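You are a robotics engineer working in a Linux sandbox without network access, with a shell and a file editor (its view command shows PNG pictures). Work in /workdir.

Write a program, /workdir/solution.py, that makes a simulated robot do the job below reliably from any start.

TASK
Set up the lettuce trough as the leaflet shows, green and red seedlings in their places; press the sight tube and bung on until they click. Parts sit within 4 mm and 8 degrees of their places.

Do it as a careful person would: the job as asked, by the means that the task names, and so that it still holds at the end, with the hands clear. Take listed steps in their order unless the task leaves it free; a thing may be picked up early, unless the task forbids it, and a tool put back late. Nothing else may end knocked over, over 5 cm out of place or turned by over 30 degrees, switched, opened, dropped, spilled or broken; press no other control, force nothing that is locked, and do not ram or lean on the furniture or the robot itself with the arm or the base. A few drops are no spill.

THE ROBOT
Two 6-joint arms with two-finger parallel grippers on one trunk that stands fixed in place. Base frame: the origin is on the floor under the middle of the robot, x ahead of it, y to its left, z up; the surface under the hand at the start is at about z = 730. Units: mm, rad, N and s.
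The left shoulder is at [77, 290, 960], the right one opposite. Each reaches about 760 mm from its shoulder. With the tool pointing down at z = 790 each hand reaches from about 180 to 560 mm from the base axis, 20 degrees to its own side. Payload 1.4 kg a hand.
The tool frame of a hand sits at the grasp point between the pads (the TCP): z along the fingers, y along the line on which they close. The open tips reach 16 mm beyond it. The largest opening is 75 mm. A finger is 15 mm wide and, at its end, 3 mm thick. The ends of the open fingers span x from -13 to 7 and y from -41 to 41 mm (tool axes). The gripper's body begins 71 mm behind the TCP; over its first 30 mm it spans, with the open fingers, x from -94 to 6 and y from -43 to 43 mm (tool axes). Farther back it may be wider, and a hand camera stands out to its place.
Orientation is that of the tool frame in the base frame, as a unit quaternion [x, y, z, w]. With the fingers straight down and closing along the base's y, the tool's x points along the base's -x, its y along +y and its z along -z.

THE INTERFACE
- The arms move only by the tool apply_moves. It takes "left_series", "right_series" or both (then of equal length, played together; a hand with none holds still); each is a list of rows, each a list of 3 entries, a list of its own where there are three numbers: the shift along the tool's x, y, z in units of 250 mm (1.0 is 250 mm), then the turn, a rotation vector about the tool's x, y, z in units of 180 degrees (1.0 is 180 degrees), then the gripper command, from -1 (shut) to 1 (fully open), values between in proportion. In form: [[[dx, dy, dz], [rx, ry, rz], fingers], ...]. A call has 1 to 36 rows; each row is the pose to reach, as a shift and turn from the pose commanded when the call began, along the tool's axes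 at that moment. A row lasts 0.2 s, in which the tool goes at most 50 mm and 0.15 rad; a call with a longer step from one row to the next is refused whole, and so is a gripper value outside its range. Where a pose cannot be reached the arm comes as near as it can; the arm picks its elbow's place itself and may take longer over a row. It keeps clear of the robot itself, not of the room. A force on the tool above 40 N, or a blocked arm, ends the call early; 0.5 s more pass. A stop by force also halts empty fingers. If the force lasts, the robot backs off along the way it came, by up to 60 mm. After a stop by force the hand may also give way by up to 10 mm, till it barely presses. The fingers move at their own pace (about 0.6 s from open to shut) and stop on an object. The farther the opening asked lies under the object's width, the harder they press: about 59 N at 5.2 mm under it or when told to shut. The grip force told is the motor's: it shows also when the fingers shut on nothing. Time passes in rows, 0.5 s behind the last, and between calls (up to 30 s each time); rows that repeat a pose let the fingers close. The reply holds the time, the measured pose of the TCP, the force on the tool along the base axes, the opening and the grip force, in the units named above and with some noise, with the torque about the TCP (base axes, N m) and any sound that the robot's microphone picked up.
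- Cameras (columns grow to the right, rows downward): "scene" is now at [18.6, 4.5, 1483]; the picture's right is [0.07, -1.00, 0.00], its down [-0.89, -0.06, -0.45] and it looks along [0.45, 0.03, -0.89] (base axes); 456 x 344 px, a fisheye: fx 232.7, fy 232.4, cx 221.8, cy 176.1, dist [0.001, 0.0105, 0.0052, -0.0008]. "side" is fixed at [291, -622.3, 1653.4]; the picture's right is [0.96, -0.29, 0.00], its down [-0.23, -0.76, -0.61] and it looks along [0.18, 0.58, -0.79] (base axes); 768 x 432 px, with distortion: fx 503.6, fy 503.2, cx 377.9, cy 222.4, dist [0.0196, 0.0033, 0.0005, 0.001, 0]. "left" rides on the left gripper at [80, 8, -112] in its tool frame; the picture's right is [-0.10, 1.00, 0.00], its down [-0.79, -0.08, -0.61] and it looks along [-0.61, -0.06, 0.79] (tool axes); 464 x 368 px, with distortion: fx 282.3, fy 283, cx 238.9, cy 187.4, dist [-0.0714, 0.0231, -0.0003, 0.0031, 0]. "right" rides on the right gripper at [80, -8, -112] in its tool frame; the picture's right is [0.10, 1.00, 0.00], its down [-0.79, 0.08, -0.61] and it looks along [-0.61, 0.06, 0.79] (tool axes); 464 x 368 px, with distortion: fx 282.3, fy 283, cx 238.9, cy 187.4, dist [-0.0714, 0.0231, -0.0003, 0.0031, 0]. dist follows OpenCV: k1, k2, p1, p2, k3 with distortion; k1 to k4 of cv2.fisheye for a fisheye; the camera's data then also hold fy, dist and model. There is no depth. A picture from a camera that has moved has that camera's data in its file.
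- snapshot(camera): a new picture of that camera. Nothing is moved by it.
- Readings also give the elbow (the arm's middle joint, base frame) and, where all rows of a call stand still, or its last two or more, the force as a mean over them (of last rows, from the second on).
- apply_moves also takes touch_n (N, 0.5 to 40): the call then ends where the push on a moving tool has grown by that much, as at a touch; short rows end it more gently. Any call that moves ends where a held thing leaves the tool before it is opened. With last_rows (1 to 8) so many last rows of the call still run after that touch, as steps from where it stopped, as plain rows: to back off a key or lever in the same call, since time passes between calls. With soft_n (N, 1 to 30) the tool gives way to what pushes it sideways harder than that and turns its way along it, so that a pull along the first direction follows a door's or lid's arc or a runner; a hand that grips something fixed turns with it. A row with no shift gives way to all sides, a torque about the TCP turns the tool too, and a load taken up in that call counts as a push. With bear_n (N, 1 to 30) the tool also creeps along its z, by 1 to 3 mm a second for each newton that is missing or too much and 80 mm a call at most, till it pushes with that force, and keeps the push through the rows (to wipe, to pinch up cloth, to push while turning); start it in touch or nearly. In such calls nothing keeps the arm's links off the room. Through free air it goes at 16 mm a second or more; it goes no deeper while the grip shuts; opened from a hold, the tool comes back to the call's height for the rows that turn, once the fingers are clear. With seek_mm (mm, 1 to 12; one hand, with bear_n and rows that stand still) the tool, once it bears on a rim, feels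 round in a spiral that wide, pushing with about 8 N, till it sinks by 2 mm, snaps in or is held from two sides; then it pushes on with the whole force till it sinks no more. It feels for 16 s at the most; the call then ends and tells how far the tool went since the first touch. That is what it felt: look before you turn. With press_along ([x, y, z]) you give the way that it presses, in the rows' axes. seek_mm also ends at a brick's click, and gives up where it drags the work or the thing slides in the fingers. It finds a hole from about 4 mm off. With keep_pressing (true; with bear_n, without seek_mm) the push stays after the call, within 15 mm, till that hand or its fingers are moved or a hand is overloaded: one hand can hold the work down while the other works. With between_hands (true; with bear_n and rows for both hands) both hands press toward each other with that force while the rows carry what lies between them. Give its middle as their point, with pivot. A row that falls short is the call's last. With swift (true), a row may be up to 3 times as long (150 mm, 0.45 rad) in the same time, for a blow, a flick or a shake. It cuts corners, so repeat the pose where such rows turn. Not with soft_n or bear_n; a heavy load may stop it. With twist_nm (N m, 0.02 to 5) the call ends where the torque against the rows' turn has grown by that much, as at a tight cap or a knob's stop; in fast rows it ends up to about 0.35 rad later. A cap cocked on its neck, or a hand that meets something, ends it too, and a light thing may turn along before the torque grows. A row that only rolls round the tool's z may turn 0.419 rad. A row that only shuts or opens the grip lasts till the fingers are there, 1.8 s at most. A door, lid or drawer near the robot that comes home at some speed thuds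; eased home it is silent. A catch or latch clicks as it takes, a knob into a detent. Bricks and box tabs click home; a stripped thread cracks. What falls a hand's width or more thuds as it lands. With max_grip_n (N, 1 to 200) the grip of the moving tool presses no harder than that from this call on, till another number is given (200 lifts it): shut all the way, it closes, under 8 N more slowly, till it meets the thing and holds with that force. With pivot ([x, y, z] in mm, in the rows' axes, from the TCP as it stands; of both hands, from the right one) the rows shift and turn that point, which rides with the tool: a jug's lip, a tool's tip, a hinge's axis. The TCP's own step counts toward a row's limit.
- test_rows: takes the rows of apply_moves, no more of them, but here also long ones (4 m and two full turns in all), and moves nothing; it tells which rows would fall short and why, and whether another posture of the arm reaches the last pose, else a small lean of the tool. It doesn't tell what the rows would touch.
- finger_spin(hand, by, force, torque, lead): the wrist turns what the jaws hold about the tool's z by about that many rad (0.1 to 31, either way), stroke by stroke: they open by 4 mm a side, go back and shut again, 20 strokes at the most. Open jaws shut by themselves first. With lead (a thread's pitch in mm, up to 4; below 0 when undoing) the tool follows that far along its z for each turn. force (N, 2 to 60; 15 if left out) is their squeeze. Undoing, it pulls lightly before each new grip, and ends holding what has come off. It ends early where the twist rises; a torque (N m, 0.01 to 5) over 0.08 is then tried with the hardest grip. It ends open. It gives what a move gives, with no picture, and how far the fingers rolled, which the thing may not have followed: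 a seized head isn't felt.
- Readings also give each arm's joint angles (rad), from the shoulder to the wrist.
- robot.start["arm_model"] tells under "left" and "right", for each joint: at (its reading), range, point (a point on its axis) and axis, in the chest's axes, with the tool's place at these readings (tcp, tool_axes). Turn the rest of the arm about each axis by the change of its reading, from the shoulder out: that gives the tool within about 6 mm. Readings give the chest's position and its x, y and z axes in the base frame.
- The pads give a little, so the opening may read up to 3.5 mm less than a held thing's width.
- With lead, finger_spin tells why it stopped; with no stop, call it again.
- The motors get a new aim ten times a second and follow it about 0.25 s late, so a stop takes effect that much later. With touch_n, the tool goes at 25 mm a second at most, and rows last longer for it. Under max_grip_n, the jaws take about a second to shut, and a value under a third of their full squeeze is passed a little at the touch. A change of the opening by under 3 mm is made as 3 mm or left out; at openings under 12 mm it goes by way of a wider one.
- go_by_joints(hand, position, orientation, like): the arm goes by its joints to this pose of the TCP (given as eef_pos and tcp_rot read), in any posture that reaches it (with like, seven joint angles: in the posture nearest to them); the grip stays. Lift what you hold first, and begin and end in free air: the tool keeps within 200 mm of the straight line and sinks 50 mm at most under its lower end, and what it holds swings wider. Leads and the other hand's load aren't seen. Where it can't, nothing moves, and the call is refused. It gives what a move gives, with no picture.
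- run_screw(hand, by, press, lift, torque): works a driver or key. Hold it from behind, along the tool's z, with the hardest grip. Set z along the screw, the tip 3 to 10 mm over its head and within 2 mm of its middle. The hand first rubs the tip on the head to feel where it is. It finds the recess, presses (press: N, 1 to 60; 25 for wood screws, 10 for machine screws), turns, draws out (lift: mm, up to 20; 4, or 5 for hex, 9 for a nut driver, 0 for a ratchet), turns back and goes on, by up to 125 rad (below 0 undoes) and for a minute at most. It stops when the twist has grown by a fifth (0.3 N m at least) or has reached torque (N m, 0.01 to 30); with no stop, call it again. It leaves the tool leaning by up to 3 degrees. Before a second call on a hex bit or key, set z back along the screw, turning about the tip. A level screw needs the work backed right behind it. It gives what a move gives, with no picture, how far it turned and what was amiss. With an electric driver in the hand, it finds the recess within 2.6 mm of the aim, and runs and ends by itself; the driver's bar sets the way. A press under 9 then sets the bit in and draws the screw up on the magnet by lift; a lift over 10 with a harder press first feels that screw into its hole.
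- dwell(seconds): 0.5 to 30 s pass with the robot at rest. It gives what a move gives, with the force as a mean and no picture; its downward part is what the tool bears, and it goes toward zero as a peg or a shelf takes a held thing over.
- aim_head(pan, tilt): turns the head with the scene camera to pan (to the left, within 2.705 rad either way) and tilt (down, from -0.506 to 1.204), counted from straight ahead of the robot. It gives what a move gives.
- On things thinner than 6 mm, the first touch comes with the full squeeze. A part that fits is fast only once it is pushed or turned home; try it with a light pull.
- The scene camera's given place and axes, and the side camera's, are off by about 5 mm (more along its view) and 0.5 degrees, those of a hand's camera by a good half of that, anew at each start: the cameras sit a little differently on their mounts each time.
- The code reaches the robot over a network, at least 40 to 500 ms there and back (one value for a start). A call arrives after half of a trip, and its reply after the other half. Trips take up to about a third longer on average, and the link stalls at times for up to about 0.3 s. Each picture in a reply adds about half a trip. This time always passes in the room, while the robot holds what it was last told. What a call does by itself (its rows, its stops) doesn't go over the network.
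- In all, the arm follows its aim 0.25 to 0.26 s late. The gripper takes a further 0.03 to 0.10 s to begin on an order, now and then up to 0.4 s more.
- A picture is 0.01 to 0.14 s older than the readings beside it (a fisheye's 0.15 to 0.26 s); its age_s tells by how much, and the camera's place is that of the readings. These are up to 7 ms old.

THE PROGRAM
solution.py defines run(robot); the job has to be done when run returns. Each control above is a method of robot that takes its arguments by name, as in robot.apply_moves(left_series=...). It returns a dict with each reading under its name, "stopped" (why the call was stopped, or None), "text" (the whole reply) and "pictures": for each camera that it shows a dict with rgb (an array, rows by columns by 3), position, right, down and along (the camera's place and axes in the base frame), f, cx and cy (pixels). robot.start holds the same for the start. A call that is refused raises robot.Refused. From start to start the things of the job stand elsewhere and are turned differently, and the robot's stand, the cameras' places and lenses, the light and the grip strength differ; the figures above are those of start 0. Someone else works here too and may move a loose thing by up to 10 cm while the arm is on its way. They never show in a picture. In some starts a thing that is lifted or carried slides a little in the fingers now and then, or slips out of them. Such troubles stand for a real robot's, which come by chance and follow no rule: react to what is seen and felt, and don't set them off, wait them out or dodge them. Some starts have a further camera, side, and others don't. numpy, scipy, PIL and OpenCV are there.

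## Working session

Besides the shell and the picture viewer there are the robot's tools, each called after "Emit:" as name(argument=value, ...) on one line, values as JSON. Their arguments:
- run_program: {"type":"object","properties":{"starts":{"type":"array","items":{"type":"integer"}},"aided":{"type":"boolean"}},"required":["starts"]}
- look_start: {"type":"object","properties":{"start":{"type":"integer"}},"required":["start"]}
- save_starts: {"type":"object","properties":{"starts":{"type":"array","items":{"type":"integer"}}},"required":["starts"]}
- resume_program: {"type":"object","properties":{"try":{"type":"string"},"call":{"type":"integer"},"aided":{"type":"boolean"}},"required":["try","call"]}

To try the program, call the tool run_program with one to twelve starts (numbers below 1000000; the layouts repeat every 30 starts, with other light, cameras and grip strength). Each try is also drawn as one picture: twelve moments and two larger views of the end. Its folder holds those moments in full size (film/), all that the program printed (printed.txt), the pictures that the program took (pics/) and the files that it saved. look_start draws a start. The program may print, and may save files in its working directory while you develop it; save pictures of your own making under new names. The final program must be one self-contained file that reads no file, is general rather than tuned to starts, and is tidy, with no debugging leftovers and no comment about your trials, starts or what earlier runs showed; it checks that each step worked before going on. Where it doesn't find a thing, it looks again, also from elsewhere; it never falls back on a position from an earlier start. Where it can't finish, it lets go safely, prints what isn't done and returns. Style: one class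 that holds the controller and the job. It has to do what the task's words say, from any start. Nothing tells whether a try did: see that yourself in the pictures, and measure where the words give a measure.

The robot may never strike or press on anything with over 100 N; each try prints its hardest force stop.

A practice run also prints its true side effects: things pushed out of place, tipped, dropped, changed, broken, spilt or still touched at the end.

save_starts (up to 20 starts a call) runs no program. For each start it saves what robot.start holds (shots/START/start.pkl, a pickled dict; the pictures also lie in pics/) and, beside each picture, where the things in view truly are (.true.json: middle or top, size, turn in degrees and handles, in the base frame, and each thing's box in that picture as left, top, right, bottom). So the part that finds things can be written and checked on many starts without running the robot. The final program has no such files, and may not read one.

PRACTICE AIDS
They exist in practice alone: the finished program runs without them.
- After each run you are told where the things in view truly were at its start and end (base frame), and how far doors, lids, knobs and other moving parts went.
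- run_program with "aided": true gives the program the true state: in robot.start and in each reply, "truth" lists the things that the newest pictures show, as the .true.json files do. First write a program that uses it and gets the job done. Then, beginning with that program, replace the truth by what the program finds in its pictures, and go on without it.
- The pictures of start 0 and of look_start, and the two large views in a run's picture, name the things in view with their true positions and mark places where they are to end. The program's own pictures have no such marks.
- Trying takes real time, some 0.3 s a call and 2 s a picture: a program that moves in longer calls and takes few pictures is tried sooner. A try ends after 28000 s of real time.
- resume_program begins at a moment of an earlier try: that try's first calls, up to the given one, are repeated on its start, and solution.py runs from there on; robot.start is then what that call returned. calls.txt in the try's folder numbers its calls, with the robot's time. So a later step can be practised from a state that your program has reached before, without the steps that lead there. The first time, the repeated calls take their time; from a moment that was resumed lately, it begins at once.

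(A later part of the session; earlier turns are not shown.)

View /tmp/a.png

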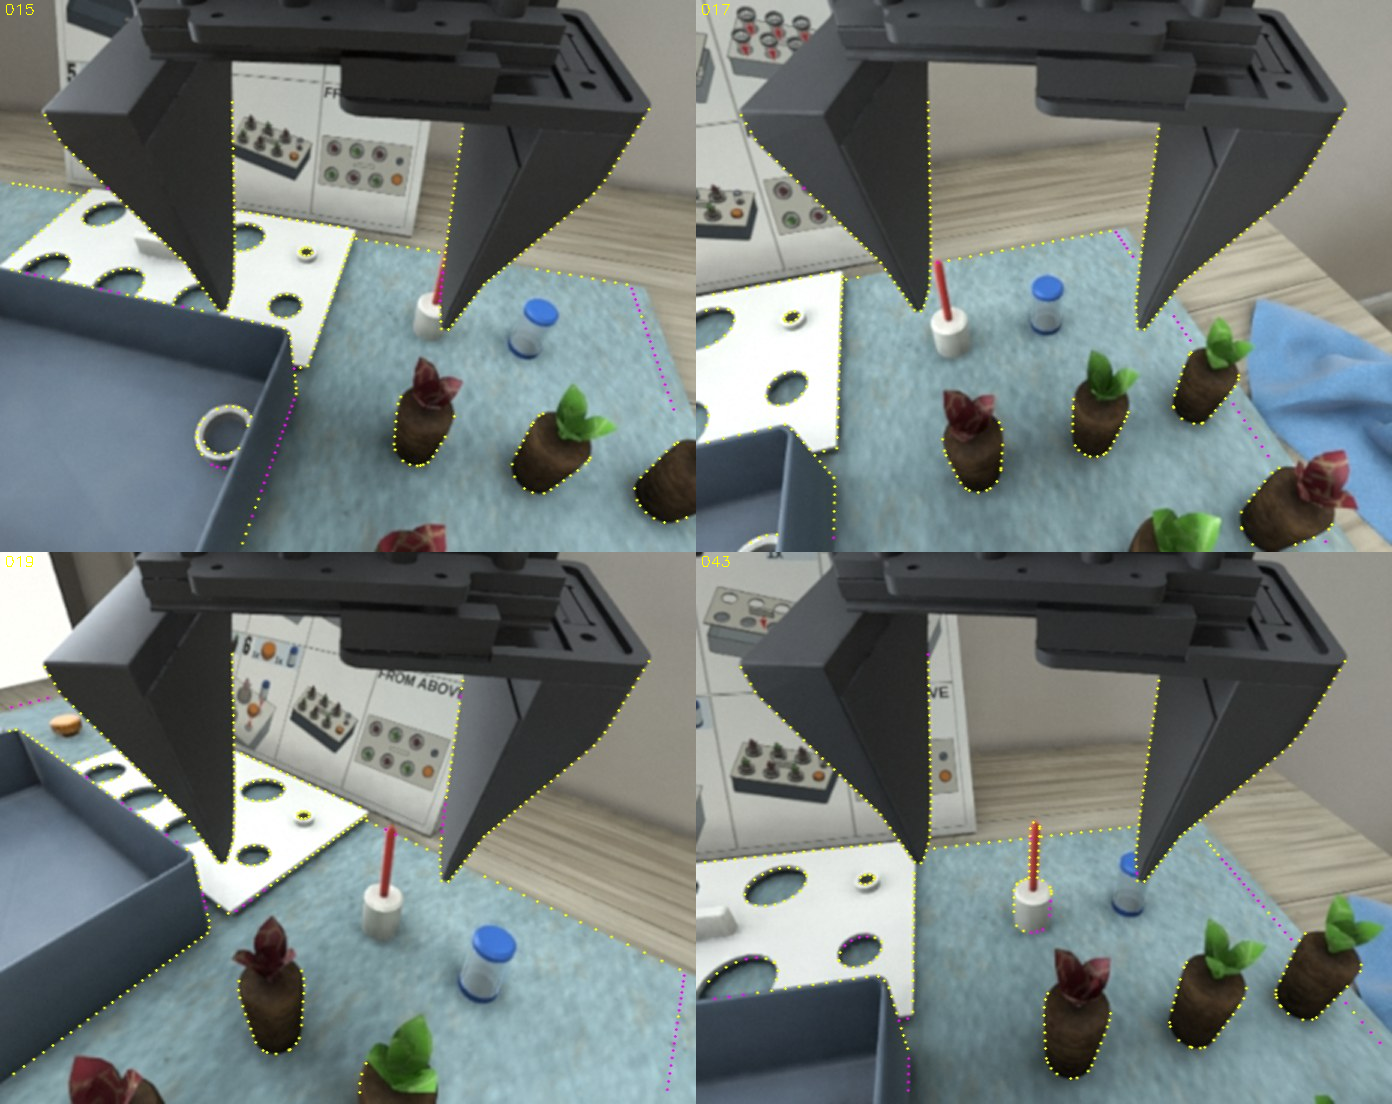

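```bash
cd /workdir; wc -l dev/src/*.py; cat dev/src/00_head.py dev/src/10_geom.py
```

```text
   70 dev/src/00_head.py
  315 dev/src/10_geom.py
  136 dev/src/20_filter.py
  227 dev/src/30_vision.py
  172 dev/src/35_look.py
  184 dev/src/40_move.py
  415 dev/src/50_job.py
 1519 total
"""Sets up the lettuce trough: float, lid, net cups, seedlings, bung and sight tube.

One Kalman filter holds the places of all things together with the errors of both arms and of the
cameras. Every picture corrects it by matching the outlines of the parts. Units: mm, rad, N.
"""
from contextlib import suppress
from types import SimpleNamespace as Record

import cv2
import numpy as np
from scipy.spatial import ConvexHull
from scipy.spatial.transform import Rotation

# The robot. Lists run over the six joints that turn, from the shoulder to the wrist.
TABLE_HEIGHT = 730.0
JOINTS = [0, 1, 3, 4, 5, 6]
STIFFNESS = np.array([80.0, 80.0, 80.0, 10.0, 10.0, 10.0]) * 1000   # N mm per rad
FRICTION = np.array([7.5, 24.0, 15.0, 15.0, 12.0, 11.0]) / 1000     # first guess of a moving joint's lag
RUN_UP = np.array([8.0, 16.0, 14.0, 16.0, 12.0, 12.0]) / 1000       # shortest stroke that ends cleanly
MID_POSTURE = np.array([0.0, 0.8, 1.3, 0.5, 1.57, 0.0])
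STRAIGHTEST_ELBOW, EASY_ELBOW = 0.55, 1.1
TURNS = np.radians([0, 12, -12, 24, -24, 36, -36, 50, -50])   # of a hand, away from its arm's line
SIDE_TILTS = np.radians([44, 48, 38, -32, -28, -36, -24, 30, 20, 10, 0, -10, -17])   # of a hand that takes a lying part
SEARCH_POINTS = [(590, 270), (470, 300), (420, 420), (510, 100), (300, 270), (300, 80)]   # on either side, they cover a hand's reach
WIDEST = 75.0
FINGERTIP, PAD = np.array([6.0, 0.0, 15.0]), np.array([0.0, 0.0, 10.0])
# Cuts through a finger: z, x of its far edge and its thickness. Its near edge is at x = 7.
FINGER = np.array([[15, -3.5, 2.8], [5, -13, 4.5], [-13, -25, 7.3], [-38, -42, 18], [-54, -44, 25], [-64, -44, 25]])
# The fingers' outlines as the right hand's camera sees them, y counted from the pad.
FINGER_OUTLINES = {
    1: [[7.4, 24.3, -63.5], [6.2, 25.5, -54.6], [6.8, 7.4, -12.9], [6.6, 2.8, 14.1], [6.2, 0.2, 14.5],
        [-3.4, 0, 14], [-12.9, 0, 5], [-28.2, 0, -17.1], [-42.3, 0, -38.5]],
    -1: [[-38.1, 0, -36], [-27.7, 0, -17.4], [-13.9, 0, 5.2], [-3.5, 0, 14.8], [6.4, 0, 14.4],
         [6.4, -2.6, 14.2], [7.1, -7.1, -13.5], [7, -22.2, -49.6], [7, -22.9, -54.4], [5.9, -23.7, -71]]}

# The kit. The frame of a part lies in the middle of its foot; trough and lid have the fittings at -y.
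MAT_THICKNESS = 9.0
RIM_HEIGHT, LID_SEAT, FLOOR_HEIGHT, RING_HEIGHT = 66.5, 61.5, 4.0, 14.5
PLATE_BOTTOM, PLATE_TOP, SPIGOT_TOP = 6.0, 10.0, 17.0
CUP_SHOULDER, CUP_FLOOR, CUP_TOP = 33.0, 2.0, 44.0
BUNG_SHOULDER, TUBE_SEAT = 7.5, 11.0
CUP_HOLES = [(x, y) for x in (44.0, -44.0) for y in (108.0, 30.0, -48.0)]
FILL_HOLE, SPIGOT = (-30.0, -118.0), (30.0, -118.0)
PLANTING = ["red", "green", "red", "green", "red", "green"]   # the leaflet's view from above, as CUP_HOLES
# Taking: the fingertips hover, then go to the height bite, give or take play; there the part has that width.
# The grip is a force; without one the part is soft and only just pinched.
# Placing: with its foot at entry above the seat, and within tolerance of its axis, a part meets its opening.
# It is let go at release above the seat, or at most drop higher. Fallen over, its axis leans by lying.
FIELDS = "count height radius weight hover bite play width grip entry tolerance release drop lying".split()
PARTS = {kind: Record(**dict(zip(FIELDS, values))) for kind, values in {
    "float": (1, 88, 13, 0.1, 45, 62, 7, 6, 40, 10.5, 2.0, 0, 6, 1.57),
    "lid": (1, 33, 82, 2.6, 62, 15, 6, 70, 200, 27, 2.0, 0, 2, None),
    "cup": (6, 44, 25, 0.1, 35, 29, 4.5, 50, 10, 33, 3.5, 7, 7, 1.35),
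    "seedling": (6, 77, 16, 0.1, 58, 34, 4, 32, None, 42, 3.5, 15, 6, 1.5),
    "bung": (1, 20, 18, 0.1, 35, 11, 2, 36, 200, 7.5, 1.8, 0, 4.5, None),
    "tube": (1, 45, 13, 0.1, 40, 22, 6, 25, 45, 7, 1.8, 0, 4.5, 1.57)}.items()}
SMALL_PARTS = ("seedling", "cup", "bung", "float", "tube")
PRESSES = [(6, 12), (17,), (21,), (25, 29, 33, 33)]   # N, row by row; each group is followed by listening

# Colours as (brightness, red - green, blue - green) of log values, relative to the mat.
WHITE, BLACK, SOIL = (0.35, 0.16, -0.05), (-1.2, 0.09, 0.02), (-1.15, 0.38, -0.31)
ORANGE, BLUE, SCARLET = (-0.15, 0.58, -0.9), (-0.18, -0.28, 0.5), (-0.64, 1.0, -0.08)
SLATE = (-0.55, 0.02, 0.12)
LEAVES = {"red": (-1.2, 0.7, -0.08), "green": (-0.9, -0.22, -0.8)}
# Mixes of red, green and blue in which a part stands out from what lies behind it.
LIGHTER, DARKER = (0.34, 0.33, 0.33), (-0.34, -0.33, -0.33)
REDDER, BLUER, YELLOWER = (1.0, -0.5, -0.5), (-0.7, -0.3, 1.0), (0.7, 0.0, -0.7)
BROWNER, GREYER, COOLER = (0.2, -0.5, -0.7), (-0.5, -0.7, 0.2), (-1.5, 0.6, 0.9)


def rot(vector):
    return cv2.Rodrigues(np.asarray(vector, float))[0]


def rotvec(matrix):
    return Rotation.from_matrix(matrix).as_rotvec()


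def pose(position=(0, 0, 0), axes=np.eye(3)):
    place = np.eye(4)
    place[:3, :3], place[:3, 3] = axes, position
    return place


def nudge(step):
    return pose(step[:3], rot(step[3:]))


def inverse(place):
    return pose(-place[:3, :3].T @ place[:3, 3], place[:3, :3].T)


def carry(place, points):
    return np.asarray(points) @ place[:3, :3].T + place[:3, 3]


def raised(place, height):
    return pose([0, 0, height]) @ place


def between(start, end, share):
    turn = rotvec(start[:3, :3].T @ end[:3, :3])
    return pose(start[:3, 3] + share * (end[:3, 3] - start[:3, 3]), start[:3, :3] @ rot(share * turn))


def apart(start, end):
    """Distance and angle between two poses."""
    return np.linalg.norm(end[:3, 3] - start[:3, 3]), np.linalg.norm(rotvec(start[:3, :3].T @ end[:3, :3]))


def lean(place):
    return np.arccos(np.clip(place[2, 2], -1, 1))


def heading(place):
    return np.arctan2(-place[0, 1], place[1, 1])


def hand_axes(yaw, tilt):
    """Tool axes with a level closing line and the fingers leaning ahead by tilt."""
    return rot([0, 0, yaw]) @ rot([0, -tilt, 0]) @ np.diag([-1.0, 1.0, -1.0])


def twists(place):
    """Turns a small step in a frame's own axes into a motion (v, w) that moves a point X by v + w x X."""
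    axes = place[:3, :3]
    return np.block([[axes, np.cross(place[:3, 3], axes.T).T], [np.zeros((3, 3)), axes]])


def unit(vectors):
    return vectors / (np.linalg.norm(vectors, axis=-1, keepdims=True) + 1e-12)


def forward(arm, joints):
    """The tool's pose at these joint angles, with a point on each joint's axis and that axis."""
    link, points, axes = np.eye(4), [], []
    for point, axis, angle in zip(arm.points, arm.axes, joints - arm.at):
        points.append(carry(link, point))
        axes.append(link[:3, :3] @ axis)
        turn = rot(axis * angle)
        link = link @ pose(point - turn @ point, turn)
    return link @ arm.home, np.array(points), np.array(axes)


def backward(arm, goal, joints):
    """Joint angles near the given ones that put the tool at goal, and by how far they miss it."""
    for _ in range(30):
        tool, points, axes = forward(arm, joints)
        error = np.r_[goal[:3, 3] - tool[:3, 3], 200 * rotvec(goal[:3, :3] @ tool[:3, :3].T)]
        if np.abs(error).max() < 0.02:
            break
        slope = np.c_[np.cross(axes, tool[:3, 3] - points), 200 * axes].T
        step = np.linalg.solve(slope.T @ slope + 20 * np.eye(6), slope.T @ error)
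        joints = np.clip(joints + step * min(1, 0.3 / np.abs(step).max()), arm.lowest, arm.highest)
    return joints, np.linalg.norm(error)


def weight_torques(arm, joints):
    """Rough torque of the arm's own weight on each joint, in N m."""
    tool, points, axes = forward(arm, joints)
    middles = np.vstack([points[0], (points[1:4] + points[2:5]) / 2, points[5], points[5] + 50 * tool[:3, 2]])
    weights = np.outer([0, 1.5, 1.0, 0.45, 0.4, 0.6], [0, 0, -9.81e-3])
    return np.array([axes[j] @ np.cross(middles[j:] - points[j], weights[j:]).sum(0) for j in range(6)])


def circle(radius, z, centre=(0, 0), corners=24):
    angles = np.arange(corners) * 2 * np.pi / corners
    radius *= 1 + (np.pi / corners) ** 2 / 3
    return np.c_[centre[0] + radius * np.cos(angles), centre[1] + radius * np.sin(angles), np.full(corners, z)]


def lathe(*profile, centre=(0, 0), corners=24):
    return np.vstack([circle(radius, z, centre, corners) for radius, z in profile])


def lattice(xs, ys, zs):
    return np.array([[x, y, z] for x in xs for y in ys for z in zs], float)


def rectangle(x, y, z):
    return np.array([[x, y, z], [x, -y, z], [-x, -y, z], [-x, y, z]], float)


def solid(points, cue=None, colour=None, hollow=False):
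    """A convex piece. With a cue its outline is looked for; a hollow one neither hides nor blocks."""
    hull = ConvexHull(points)
    faces, corner = np.nonzero(hull.neighbors > np.arange(len(hull.simplices))[:, None])
    centre = points.mean(0)
    return Record(points=points, cue=cue, colour=colour, hollow=hollow, centre=centre, faces=hull.equations,
                  radius=np.linalg.norm(points - centre, axis=1).max(),
                  planes=np.unique(hull.equations.round(3), axis=0),
                  sides=np.c_[faces, hull.neighbors[faces, corner]],
                  starts=points[hull.simplices[faces, (corner + 1) % 3]],
                  ends=points[hull.simplices[faces, (corner + 2) % 3]])


def outside(piece, points):
    """How far points lie outside a solid."""
    return (points @ piece.planes[:, :3].T + piece.planes[:, 3]).max(1)


def rim(points, cue, wall=0.0, wall_weight=0.3):
    """A level edge that runs with the material on its right, above a wall of that height."""
    return Record(starts=points, ends=np.roll(points, -1, 0), cue=cue, wall=wall, wall_weight=wall_weight)


def shape(solids=(), rims=(), lines=(), slack=0.25, dark=False):
    """Slack is how far the real outline may lie from this one. Dark shapes show no edge against each other."""
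    return Record(solids=solids, rims=rims, lines=lines, slack=slack, dark=dark)


def kit_shapes():
    plate = PLATE_TOP - PLATE_BOTTOM
    holes = [circle(22.3, PLATE_TOP, hole) for hole in CUP_HOLES] + [circle(14, PLATE_TOP, FILL_HOLE)]
    tub = np.vstack([rectangle(x - inset, y - inset, z) for x, y in ((79.5, 144.5), (74.5, 149.5))
                     for inset, z in ((2.5, 0), (0, 2.5), (0, RIM_HEIGHT))])
    walls = [lattice((k * 77, k * 80), (-146, 146), (0, RIM_HEIGHT)) for k in (-1, 1)]
    walls += [lattice((-76, 76), (k * 147, k * 150), (0, RIM_HEIGHT)) for k in (-1, 1)]
    return {
        "mat": shape([solid(lattice((-169.5, 169.5), (-429, 429), (-MAT_THICKNESS, 0)), hollow=True)],
                     [rim(rectangle(169.5, 429, 0), COOLER, 2, 0.3)], slack=1.0),
        "trough": shape([solid(tub, GREYER, SLATE, hollow=True), *map(solid, walls),
                         solid(lathe((18, FLOOR_HEIGHT), (18, RING_HEIGHT), centre=SPIGOT), LIGHTER, hollow=True)],
                        [rim(circle(14, RING_HEIGHT, SPIGOT), LIGHTER, 0, 0)], slack=0.35),
        "lid": shape([solid(lattice((-82, 82), (-152, 152), (PLATE_BOTTOM, PLATE_TOP))),
                      solid(lattice((-5, 5), (-35, 35), (PLATE_TOP, 33))),
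                      solid(lathe((9, PLATE_TOP), (9, SPIGOT_TOP), centre=SPIGOT, corners=12))],
                     [rim(edge, LIGHTER, plate) for edge in holes + [rectangle(82, 152, PLATE_TOP)]]
                     + [rim(circle(5.6, SPIGOT_TOP, SPIGOT), LIGHTER, 0, 0.5)]),
        "float": shape([solid(lathe((11.9, 0), (12.9, 1), (12.9, 29), (10.9, 31)), LIGHTER, WHITE),
                        solid(lathe((2.9, 31), (2.9, 83.5), (0.8, 87.5), corners=12), REDDER, SCARLET)]),
        "cup": shape([solid(lathe((25.1, CUP_SHOULDER), (25.1, CUP_TOP - 1), (24.1, CUP_TOP)), DARKER, BLACK),
                      solid(lathe((16.8, 0), (21, CUP_SHOULDER)), DARKER, BLACK)], dark=True),
        "seedling": shape([solid(lathe((12.4, 0), (13.2, 1.5), (16, 42), (16, 48), (13, 51)), BROWNER, SOIL),
                           solid(lathe((5, 52), (15, 59), (15, 68), (5, 77), corners=8))], slack=0.4, dark=True),
        "planted": shape([solid(lathe((13.3, 0), (16, 47.5))),
                          solid(lathe((5, 49), (17, 58), (17, 70), (5, 79), corners=8))], dark=True),
        "bung": shape([solid(lathe((18.1, BUNG_SHOULDER), (18.1, 18), (16.1, 20)), YELLOWER, ORANGE),
                       solid(lathe((13, 0), (13, BUNG_SHOULDER)))]),
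        "tube": shape([solid(lathe((12, 40), (12, 43), (10.2, 45)), BLUER, BLUE),
                       solid(lathe((12.2, 0), (12.2, 5)), BLUER), solid(lathe((11.4, 5), (11.4, 40)))]),
    }


def resting(form, spot, yaw, pitch):
    """The pose of a part that rests on a level surface, with the middle of its first piece over a spot."""
    axes = rot([0, 0, yaw]) @ rot([0, pitch, 0])
    lowest = min((piece.points @ axes[2]).min() for piece in form.solids)
    return pose(spot - np.r_[(axes @ form.solids[0].centre)[:2], lowest], axes)


def finger_points(sign):
    return np.array([[x, sign * y, z] for z, far, thick in FINGER for x in (7, far) for y in (0, thick)])


def hand_cloud(opening):
    """Balls (x, y, z, radius) over a hand's surface; the fingertips, which work close to things, count less."""
    balls = []
    for z in (15, 5, -5, -15, -27, -40, -54):
        far, thick = (np.interp(-z, -FINGER[:, 0], FINGER[:, k]) for k in (1, 2))
        sides = [sign * (opening / 2 + y) for sign in (1, -1) for y in (0, thick)]
        balls += [[*point, -6 if z > 0 else 0] for point in lattice(np.linspace(7, far, 3), sides, [z])]
    balls += [[*point, 0] for point in lattice((7, -25, -60, -94), np.linspace(-62, 62, 9), (-64, -82, -100))]
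    balls += [[-44, 0, z, 40] for z in (-120, -160, -200)] + [[x, 0, -119, 9] for x in range(0, 80, 12)]
    return np.array(balls + [[86, y, -120, 17] for y in (-7, 7)], float)


def outline(form, eye, gap):
    """Points on a shape's outline as seen from eye, about gap (rad) apart, or None if it shows none."""
    pieces = [(line[:-1], line[1:], DARKER, 1.0, 0) for line in form.lines]
    for index, piece in enumerate(form.solids):
        if piece.cue is not None:
            front = piece.faces @ np.r_[eye, 1] > 0
            border = front[piece.sides[:, 0]] != front[piece.sides[:, 1]]
            starts, ends = piece.starts[border], piece.ends[border]
            flip = (np.cross(starts - eye, ends - eye) @ (piece.centre - eye) < 0)[:, None]
            pieces.append((np.where(flip, ends, starts), np.where(flip, starts, ends), piece.cue, 1.0, index))
    for index, edge in enumerate(form.rims, len(form.solids)):
        if eye[2] > edge.starts[0, 2] + 5:
            outward = unit(np.cross([0, 0, 1], edge.ends - edge.starts))
            walled = (outward * unit(eye - edge.starts)).sum(1) > 0.1
            # Close by, the foot of the wall shows as an edge of its own; from afar it blurs with the top.
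            close = edge.wall > 0.8 * gap * np.linalg.norm(eye - edge.starts, axis=1).min()
            drop = [0, 0, edge.wall if close else edge.wall / 2]
            pieces.append((edge.starts[~walled], edge.ends[~walled], edge.cue, 1.0, index))
            pieces.append((edge.starts[walled] - drop, edge.ends[walled] - drop, edge.cue, edge.wall_weight, index))
    columns = []
    for starts, ends, cue, weight, index in pieces:
        if len(starts) and weight:
            lengths = np.linalg.norm(unit(starts - eye) - unit(ends - eye), axis=1) + 1e-9
            count = max(4, int(lengths.sum() / gap))
            along = np.interp((np.arange(count) + 0.5) / count * lengths.sum(), np.r_[0, lengths.cumsum()],
                              np.arange(len(lengths) + 1))
            k = along.astype(int)
            columns.append((starts[k] + (along - k)[:, None] * (ends - starts)[k], unit(ends - starts)[k],
                            np.tile(cue, (count, 1)), np.full(count, weight), np.full(count, index)))
    if not columns:
        return None
    return Record(**dict(zip(("points", "tangents", "cues", "weights", "pieces"), map(np.concatenate, zip(*columns)))))


def subset(edges, keep):
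    return Record(**{name: column[keep] for name, column in vars(edges).items()})


def crossed(piece, eye, points, grow, beyond):
    """Which rays from the eye enter a solid, grown by a margin, before they are that far beyond their point."""
    lengths = np.linalg.norm(points - eye, axis=1)
    rays = (points - eye) / lengths[:, None]
    offset = piece.centre - eye
    hit = offset @ offset - (rays @ offset) ** 2 < (piece.radius + grow) ** 2
    if hit.any():
        slopes = rays[hit] @ piece.planes[:, :3].T
        steps = (grow - piece.planes @ np.r_[eye, 1]) / np.where(slopes == 0, 1e-12, slopes)
        enter, leave = np.where(slopes < 0, steps, 0).max(1), np.where(slopes >= 0, steps, 1e9).min(1)
        hit[hit] = (enter < leave) & (enter < lengths[hit] + beyond)
    return hit


def project(picture, points):
    """Pixels of points given in the camera's axes."""
    depth = np.maximum(points[..., 2], 1.0)
    x, y, d = points[..., 0] / depth, points[..., 1] / depth, picture["dist"]
    r2 = x * x + y * y
    if picture["model"] == "fisheye":
        radius = np.sqrt(r2) + 1e-12
        angle = np.arctan(radius)
        scale = angle * np.polyval([*d[::-1], 1], angle ** 2) / radius
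        u, v = x * scale, y * scale
    else:
        scale = 1 + r2 * (d[0] + r2 * (d[1] + r2 * d[4]))
        u = x * scale + 2 * d[2] * x * y + d[3] * (r2 + 2 * x * x)
        v = y * scale + d[2] * (r2 + 2 * y * y) + 2 * d[3] * x * y
    return np.stack([picture["f"] * u + picture["cx"], picture["fy"] * v + picture["cy"]], -1)


def framed(picture, points, border=4):
    pixels = project(picture, points)
    size = np.array(picture["rgb"].shape[1::-1])
    inside = ((pixels > border) & (pixels < size - 1 - border)).all(-1)
    return inside & (points[..., 2] > 25) & (np.hypot(points[..., 0], points[..., 1]) < 1.5 * points[..., 2])


def given_pose(picture):
    axes = np.array([picture["right"], picture["down"], picture["along"]]).T
    return pose(picture["position"], Rotation.from_matrix(axes).as_matrix())


def sample(image, pixels):
    grid = np.atleast_2d(pixels[..., 0]).astype(np.float32), np.atleast_2d(pixels[..., 1]).astype(np.float32)
    return cv2.remap(image, *grid, cv2.INTER_LINEAR, borderMode=cv2.BORDER_REPLICATE).reshape(*pixels.shape[:-1], -1)


def tone(logs):
    return np.stack([logs.mean(-1), logs[..., 0] - logs[..., 1], logs[..., 2] - logs[..., 1]], -1)


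def likeness(tones, colour):
    spread = np.array([0.3, 0.12, 0.15]) + 0.3 * np.abs(colour)
    return np.exp(-0.5 * (((tones - colour) / spread) ** 2).sum(-1))


def contrast(view, pixels, normals, cues, half=1.5):
    """How well the picture shows an edge at these pixels, from -0.3 to 1."""
    step = sample(view.logs, pixels - half * normals) - sample(view.logs, pixels + half * normals)
    return np.clip((step * cues).sum(-1) / 0.25, -0.3, 1)


def find_edges(view, pixels, normals, cues, reach):
    """The offset of the best edge along each normal, within its reach, and that edge's strength."""
    steps = np.arange(-reach.max() - 1.5, reach.max() + 1.6, 0.5)
    line = pixels[:, None] + steps[:, None] * normals[:, None]
    across = (normals[:, ::-1] * [-1, 1])[:, None]
    profile = sum(sample(view.image, line + k * across) for k in (-1, 0, 1)) / 3
    value = (profile * cues[:, None]).sum(2)
    slope = (value[:, :-4] - value[:, 4:] + value[:, 1:-3] - value[:, 3:-1]) / 2
    strength, steps = slope / (profile.mean(2)[:, 2:-2] + 20), steps[2:-2]
    score = (np.minimum(strength, 0.25) + 0.3 * strength) * np.exp(-0.5 * (steps / reach[:, None]) ** 2)
    peak = (slope[:, 1:-1] >= slope[:, :-2]) & (slope[:, 1:-1] > slope[:, 2:]) & (abs(steps[1:-1]) <= reach[:, None])
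    best, rows = np.where(peak, score[:, 1:-1], -1).argmax(1) + 1, np.arange(len(pixels))
    before, top, after = (slope[rows, best + k] for k in (-1, 0, 1))
    offset = steps[best] + 0.5 * np.clip(0.5 * (before - after) / np.minimum(before - 2 * top + after, -1e-6), -1, 1)
    return offset, np.where(peak[rows, best - 1], strength[rows, best], 0)
```

```bash
cd /workdir; cat dev/src/40_move.py
```

```text
    # ---- Moving

    def note(self, reply):
        self.reading = reply
        self.snapped |= any(line.startswith("heard") and ("snap" in line or "click" in line)
                            for line in reply["text"].splitlines())
        for arm in (self.left, self.right):
            axes = Rotation.from_quat(reply[arm.side + "_tcp_rot"]).as_matrix()
            rough = np.array(reply[arm.side + "_joint angles"])[JOINTS]
            arm.joints = backward(arm, pose(reply[arm.side + "_eef_pos"], axes), rough)[0]
            arm.width, arm.squeeze = reply[arm.side + "_gripper_width"], reply[arm.side + "_grasp_force"]

    def send(self, arm, commands, **options):
        """Runs through commanded tool poses, one a row where the steps allow. False if the call was stopped."""
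        poses = []
        for start, end in zip([arm.command] + commands, commands):
            distance, angle = apart(start, end)
            count = 1 + int(max(distance / 48, angle / 0.145))
            poses += [between(start, end, (k + 1) / count) for k in range(count)]
        while poses:
            steps = [inverse(arm.command) @ place for place in poses[:36]]
            rows = [[(step[:3, 3] / 250).tolist(), (rotvec(step[:3, :3]) / np.pi).tolist(),
                     2 * arm.opening / WIDEST - 1] for step in steps]
            self.note(self.robot.apply_moves(**{arm.side + "_series": rows}, **options))
            if self.reading["stopped"]:
                for either in (self.left, self.right):
                    either.command = forward(either, either.joints)[0]
                return False
            arm.command, poses = poses[len(steps) - 1], poses[36:]
        return True

    def joints_for(self, arm, place, near):
        """The readings at which the hand truly is at this place, or None where it doesn't reach."""
        goal = inverse(self.foot(arm)) @ place @ inverse(nudge(self.state[arm.tool_errors]))
        true, miss = backward(arm, goal, near)
        joints = true - (self.joint_terms(arm, near, np.zeros(6)) * self.state[arm.joint_errors]).sum(0)
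        joints = true - (self.joint_terms(arm, joints, np.zeros(6)) * self.state[arm.joint_errors]).sum(0)
        inside = (joints > arm.lowest + 0.05).all() and (joints < arm.highest - 0.05).all()
        return joints if miss < 0.5 and inside and joints[2] > STRAIGHTEST_ELBOW else None

    def tool_at(self, arm, joints):
        """Where the hand truly is at these readings."""
        true = joints + (self.joint_terms(arm, joints, np.zeros(6)) * self.state[arm.joint_errors]).sum(0)
        return self.foot(arm) @ forward(arm, true)[0] @ nudge(self.state[arm.tool_errors])

    def reaches(self, arm, place):
        return self.joints_for(arm, place, MID_POSTURE) is not None

    def within_reach(self, arm, place, near):
        """The joints for this place, which is drawn toward the shoulder as far as it takes to reach it."""
        inward = 4 * unit((arm.points[1] - place[:3, 3]) * [1, 1, 0])
        for steps in range(40):
            joints = self.joints_for(arm, pose(steps * inward) @ place, near)
            if joints is not None:
                return joints
        raise RuntimeError(f"the {arm.side} hand can't reach {place[:3, 3].round()}")

    def follow(self, arm, path, push=None, **options):
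        """Moves through joint readings. The commands lead by what friction takes, and ease off at the end.

        A push (N) is a force that the hand keeps up on the way; without one, the lags are learnt from the result.
        """
        anchor, lead, stroke, idle, commands = arm.joints, np.zeros(6), np.zeros(6), np.zeros(6), []
        middle, half = arm.lag.mean(0), (arm.lag[1] - arm.lag[0]) / 2
        force = np.array([0, 0, PARTS[arm.held.kind].weight if arm.held else 0]) + (0 if push is None else push)
        for joints in path:
            step = np.where(abs(joints - anchor) > 0.002, joints - anchor, 0)
            stroke = np.where((step != 0) & (step * lead <= 0), 0, stroke) + abs(step)
            anchor, lead, idle = anchor + step, np.where(step != 0, np.sign(step), lead), np.where(step != 0, 0, idle + 1)
            tool, points, axes = forward(arm, joints)
            rest = joints + middle + np.cross(axes, carry(tool, FINGERTIP) - points) @ force / STIFFNESS
            commands.append(rest + lead * half)
        arm.way = np.where(lead == 0, arm.way, lead)
        if not self.send(arm, [forward(arm, joints)[0] for joints in commands + commands[-1:] * 2 + [rest]], **options):
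            return False
        if push is None:
            clean, slots = (stroke > 0.9 * RUN_UP) & (idle < 2), ((lead > 0).astype(int), np.arange(6))
            arm.strokes[slots] += clean
            arm.lag[slots] += clean * np.clip(path[-1] - arm.joints, -0.015, 0.015) / np.minimum(arm.strokes[slots] + 3, 12)
        return True

    def settle(self, arm, goal):
        """Comes down on a place exactly: each joint that has to move ends on a stroke too long to stick in."""
        height = np.clip(self.place(arm)[2, 3] - goal[2, 3], 14, 70)
        above = self.within_reach(arm, raised(goal, height), arm.joints)
        end = self.within_reach(arm, goal, arm.joints)
        sinks, backlash = abs(end - above) > 0.004, self.state[arm.joint_errors[3]]
        way = np.sign(np.where(sinks, end - above, end - arm.joints))
        right = ~sinks & (abs(end - arm.way * backlash - arm.joints) < 0.0012)
        end = np.where(right, arm.joints, end - way * backlash)
        start = np.where(right, end, end - way * np.maximum(abs(end - above), RUN_UP))
        path = [(arm.joints + start) / 2, start, start] + list(np.linspace(start, end, 3 + int(height / 14))[1:])
        return self.follow(arm, path)

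    def slide(self, arm, goal, pace=12.0, push=None):
        """Moves the hand straight to a place, by pace (mm) a row."""
        start, path = self.place(arm), [arm.joints]
        count = 1 + int(apart(start, goal)[0] / pace)
        for k in range(count):
            path.append(self.within_reach(arm, between(start, goal, (k + 1) / count), path[-1]))
        way = np.where(abs(path[-1] - arm.joints) > 0.004, np.sign(path[-1] - arm.joints), arm.way)
        return self.follow(arm, [joints - way * self.state[arm.joint_errors[3]] for joints in path[1:]], push)

    def obstacles(self, *spared):
        return [(inverse(self.place(thing)), piece) for thing in self.known() if thing not in spared
                and not thing.parent.side for piece in thing.form.solids if thing is self.mat or not piece.hollow]

    def clearance(self, obstacles, balls, place):
        """The least gap between balls that ride with a place and the bare table or the obstacles."""
        points = carry(place, balls[:, :3])
        gap = (points[:, 2] - balls[:, 3]).min() - self.place(self.table)[2, 3] + MAT_THICKNESS
        for into, piece in obstacles:
            if gap < 0:
                break
            local = carry(into, points)
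            near = np.linalg.norm(local - piece.centre, axis=1) - balls[:, 3] < piece.radius + 25
            if near.any():
                gap = min(gap, (outside(piece, local[near]) - balls[near, 3]).min())
        return gap

    def route(self, arm, goal, margin):
        """Joints for a way up, across at the lowest height that is clear of everything, and down to goal."""
        start, obstacles, balls = self.place(arm), self.obstacles(), hand_cloud(max(arm.opening, arm.width))
        balls[:, 3] = np.maximum(balls[:, 3], 0)
        if arm.held:
            points = lattice(np.linspace(-82, 82, 15), np.linspace(-152, 152, 27), [0]) if arm.held is self.lid \
                else np.vstack([piece.points[::2] for piece in arm.held.form.solids])
            balls = np.vstack([balls, np.c_[carry(inverse(start) @ self.place(arm.held), points), np.zeros(len(points))]])
        for level in min(start[2, 3], goal[2, 3]) + np.arange(0, 200, 10):
            rise, fall = (self.climb(arm, place, near, level) for place, near in ((start, arm.joints), (goal, MID_POSTURE)))
            ends = [self.tool_at(arm, joints[-1]) for joints in (rise, fall)]
            distance, angle = apart(*ends)
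            count = 3 + int(max(distance / 26, angle / 0.08, abs(fall[-1] - rise[-1]).max() / 0.11))
            across = [rise[-1] + (fall[-1] - rise[-1]) * (1 - np.cos(phase)) / 2 for phase in np.linspace(0, np.pi, count)]
            if all(self.clearance(obstacles, balls, self.tool_at(arm, joints)) > margin for joints in across):
                break
        return rise[1:] + across + fall[::-1]

    def climb(self, arm, place, near, level):
        """Joints from a place straight up to a level, or as high as the arm gets."""
        height, path = max(level - place[2, 3], 0), [self.within_reach(arm, place, near)]
        with suppress(RuntimeError):
            for up in np.linspace(0, height, 2 + int(height / 20))[1:]:
                path.append(self.within_reach(arm, raised(place, up), path[-1]))
        return path

    def travel(self, arm, goal):
        """Goes to a place; after a stop, by a higher way. It ends early where the part in the hand is gone."""
        for margin in (30, 40, 55, 55):
            if self.follow(arm, self.route(arm, goal, margin)) or arm.held and not self.grips(arm, PARTS[arm.held.kind]):
                return
        raise RuntimeError(f"the way of the {arm.side} hand is blocked")

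    def set_fingers(self, arm, opening, grip=200):
        arm.opening = opening
        return self.send(arm, [arm.command] * 2, max_grip_n=grip)

    def arms_for(self, point):
        """Both arms, first the one that is better placed for this point."""
        return (self.left, self.right) if point[1] > -100 else (self.right, self.left)

    def bearing(self, arm, point):
        return np.arctan2(*(point[:2] - arm.points[0, :2])[::-1])

    def viewpoint(self, arm, point, distance, slope, yaw=None):
        """The place of the hand from which its camera sees a point just below the fingertips."""
        axes = hand_axes(self.bearing(arm, point) if yaw is None else yaw, 1.1 - slope)
        return pose(point - axes @ (arm.camera.base[:3, 3] + distance * np.array([-0.45, 0, 0.89])), axes)

    def rest_place(self, arm):
        return pose([260, arm.sign * 450, self.place(self.table)[2, 3] + 240], hand_axes(0, 0))

    def park(self, arm):
        if apart(self.place(arm), self.rest_place(arm))[0] > 60:
            self.travel(arm, self.rest_place(arm))

    def wake(self):
        """Takes both hands out of the head's view; going by joints also makes their commanded poses known."""
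        for arm in (self.left, self.right):
            arm.command = self.rest_place(arm)
            self.note(self.robot.go_by_joints(hand=arm.side, position=arm.command[:3, 3].tolist(),
                                              orientation=Rotation.from_matrix(arm.command[:3, :3]).as_quat().tolist()))
            self.look(arm.camera)
```

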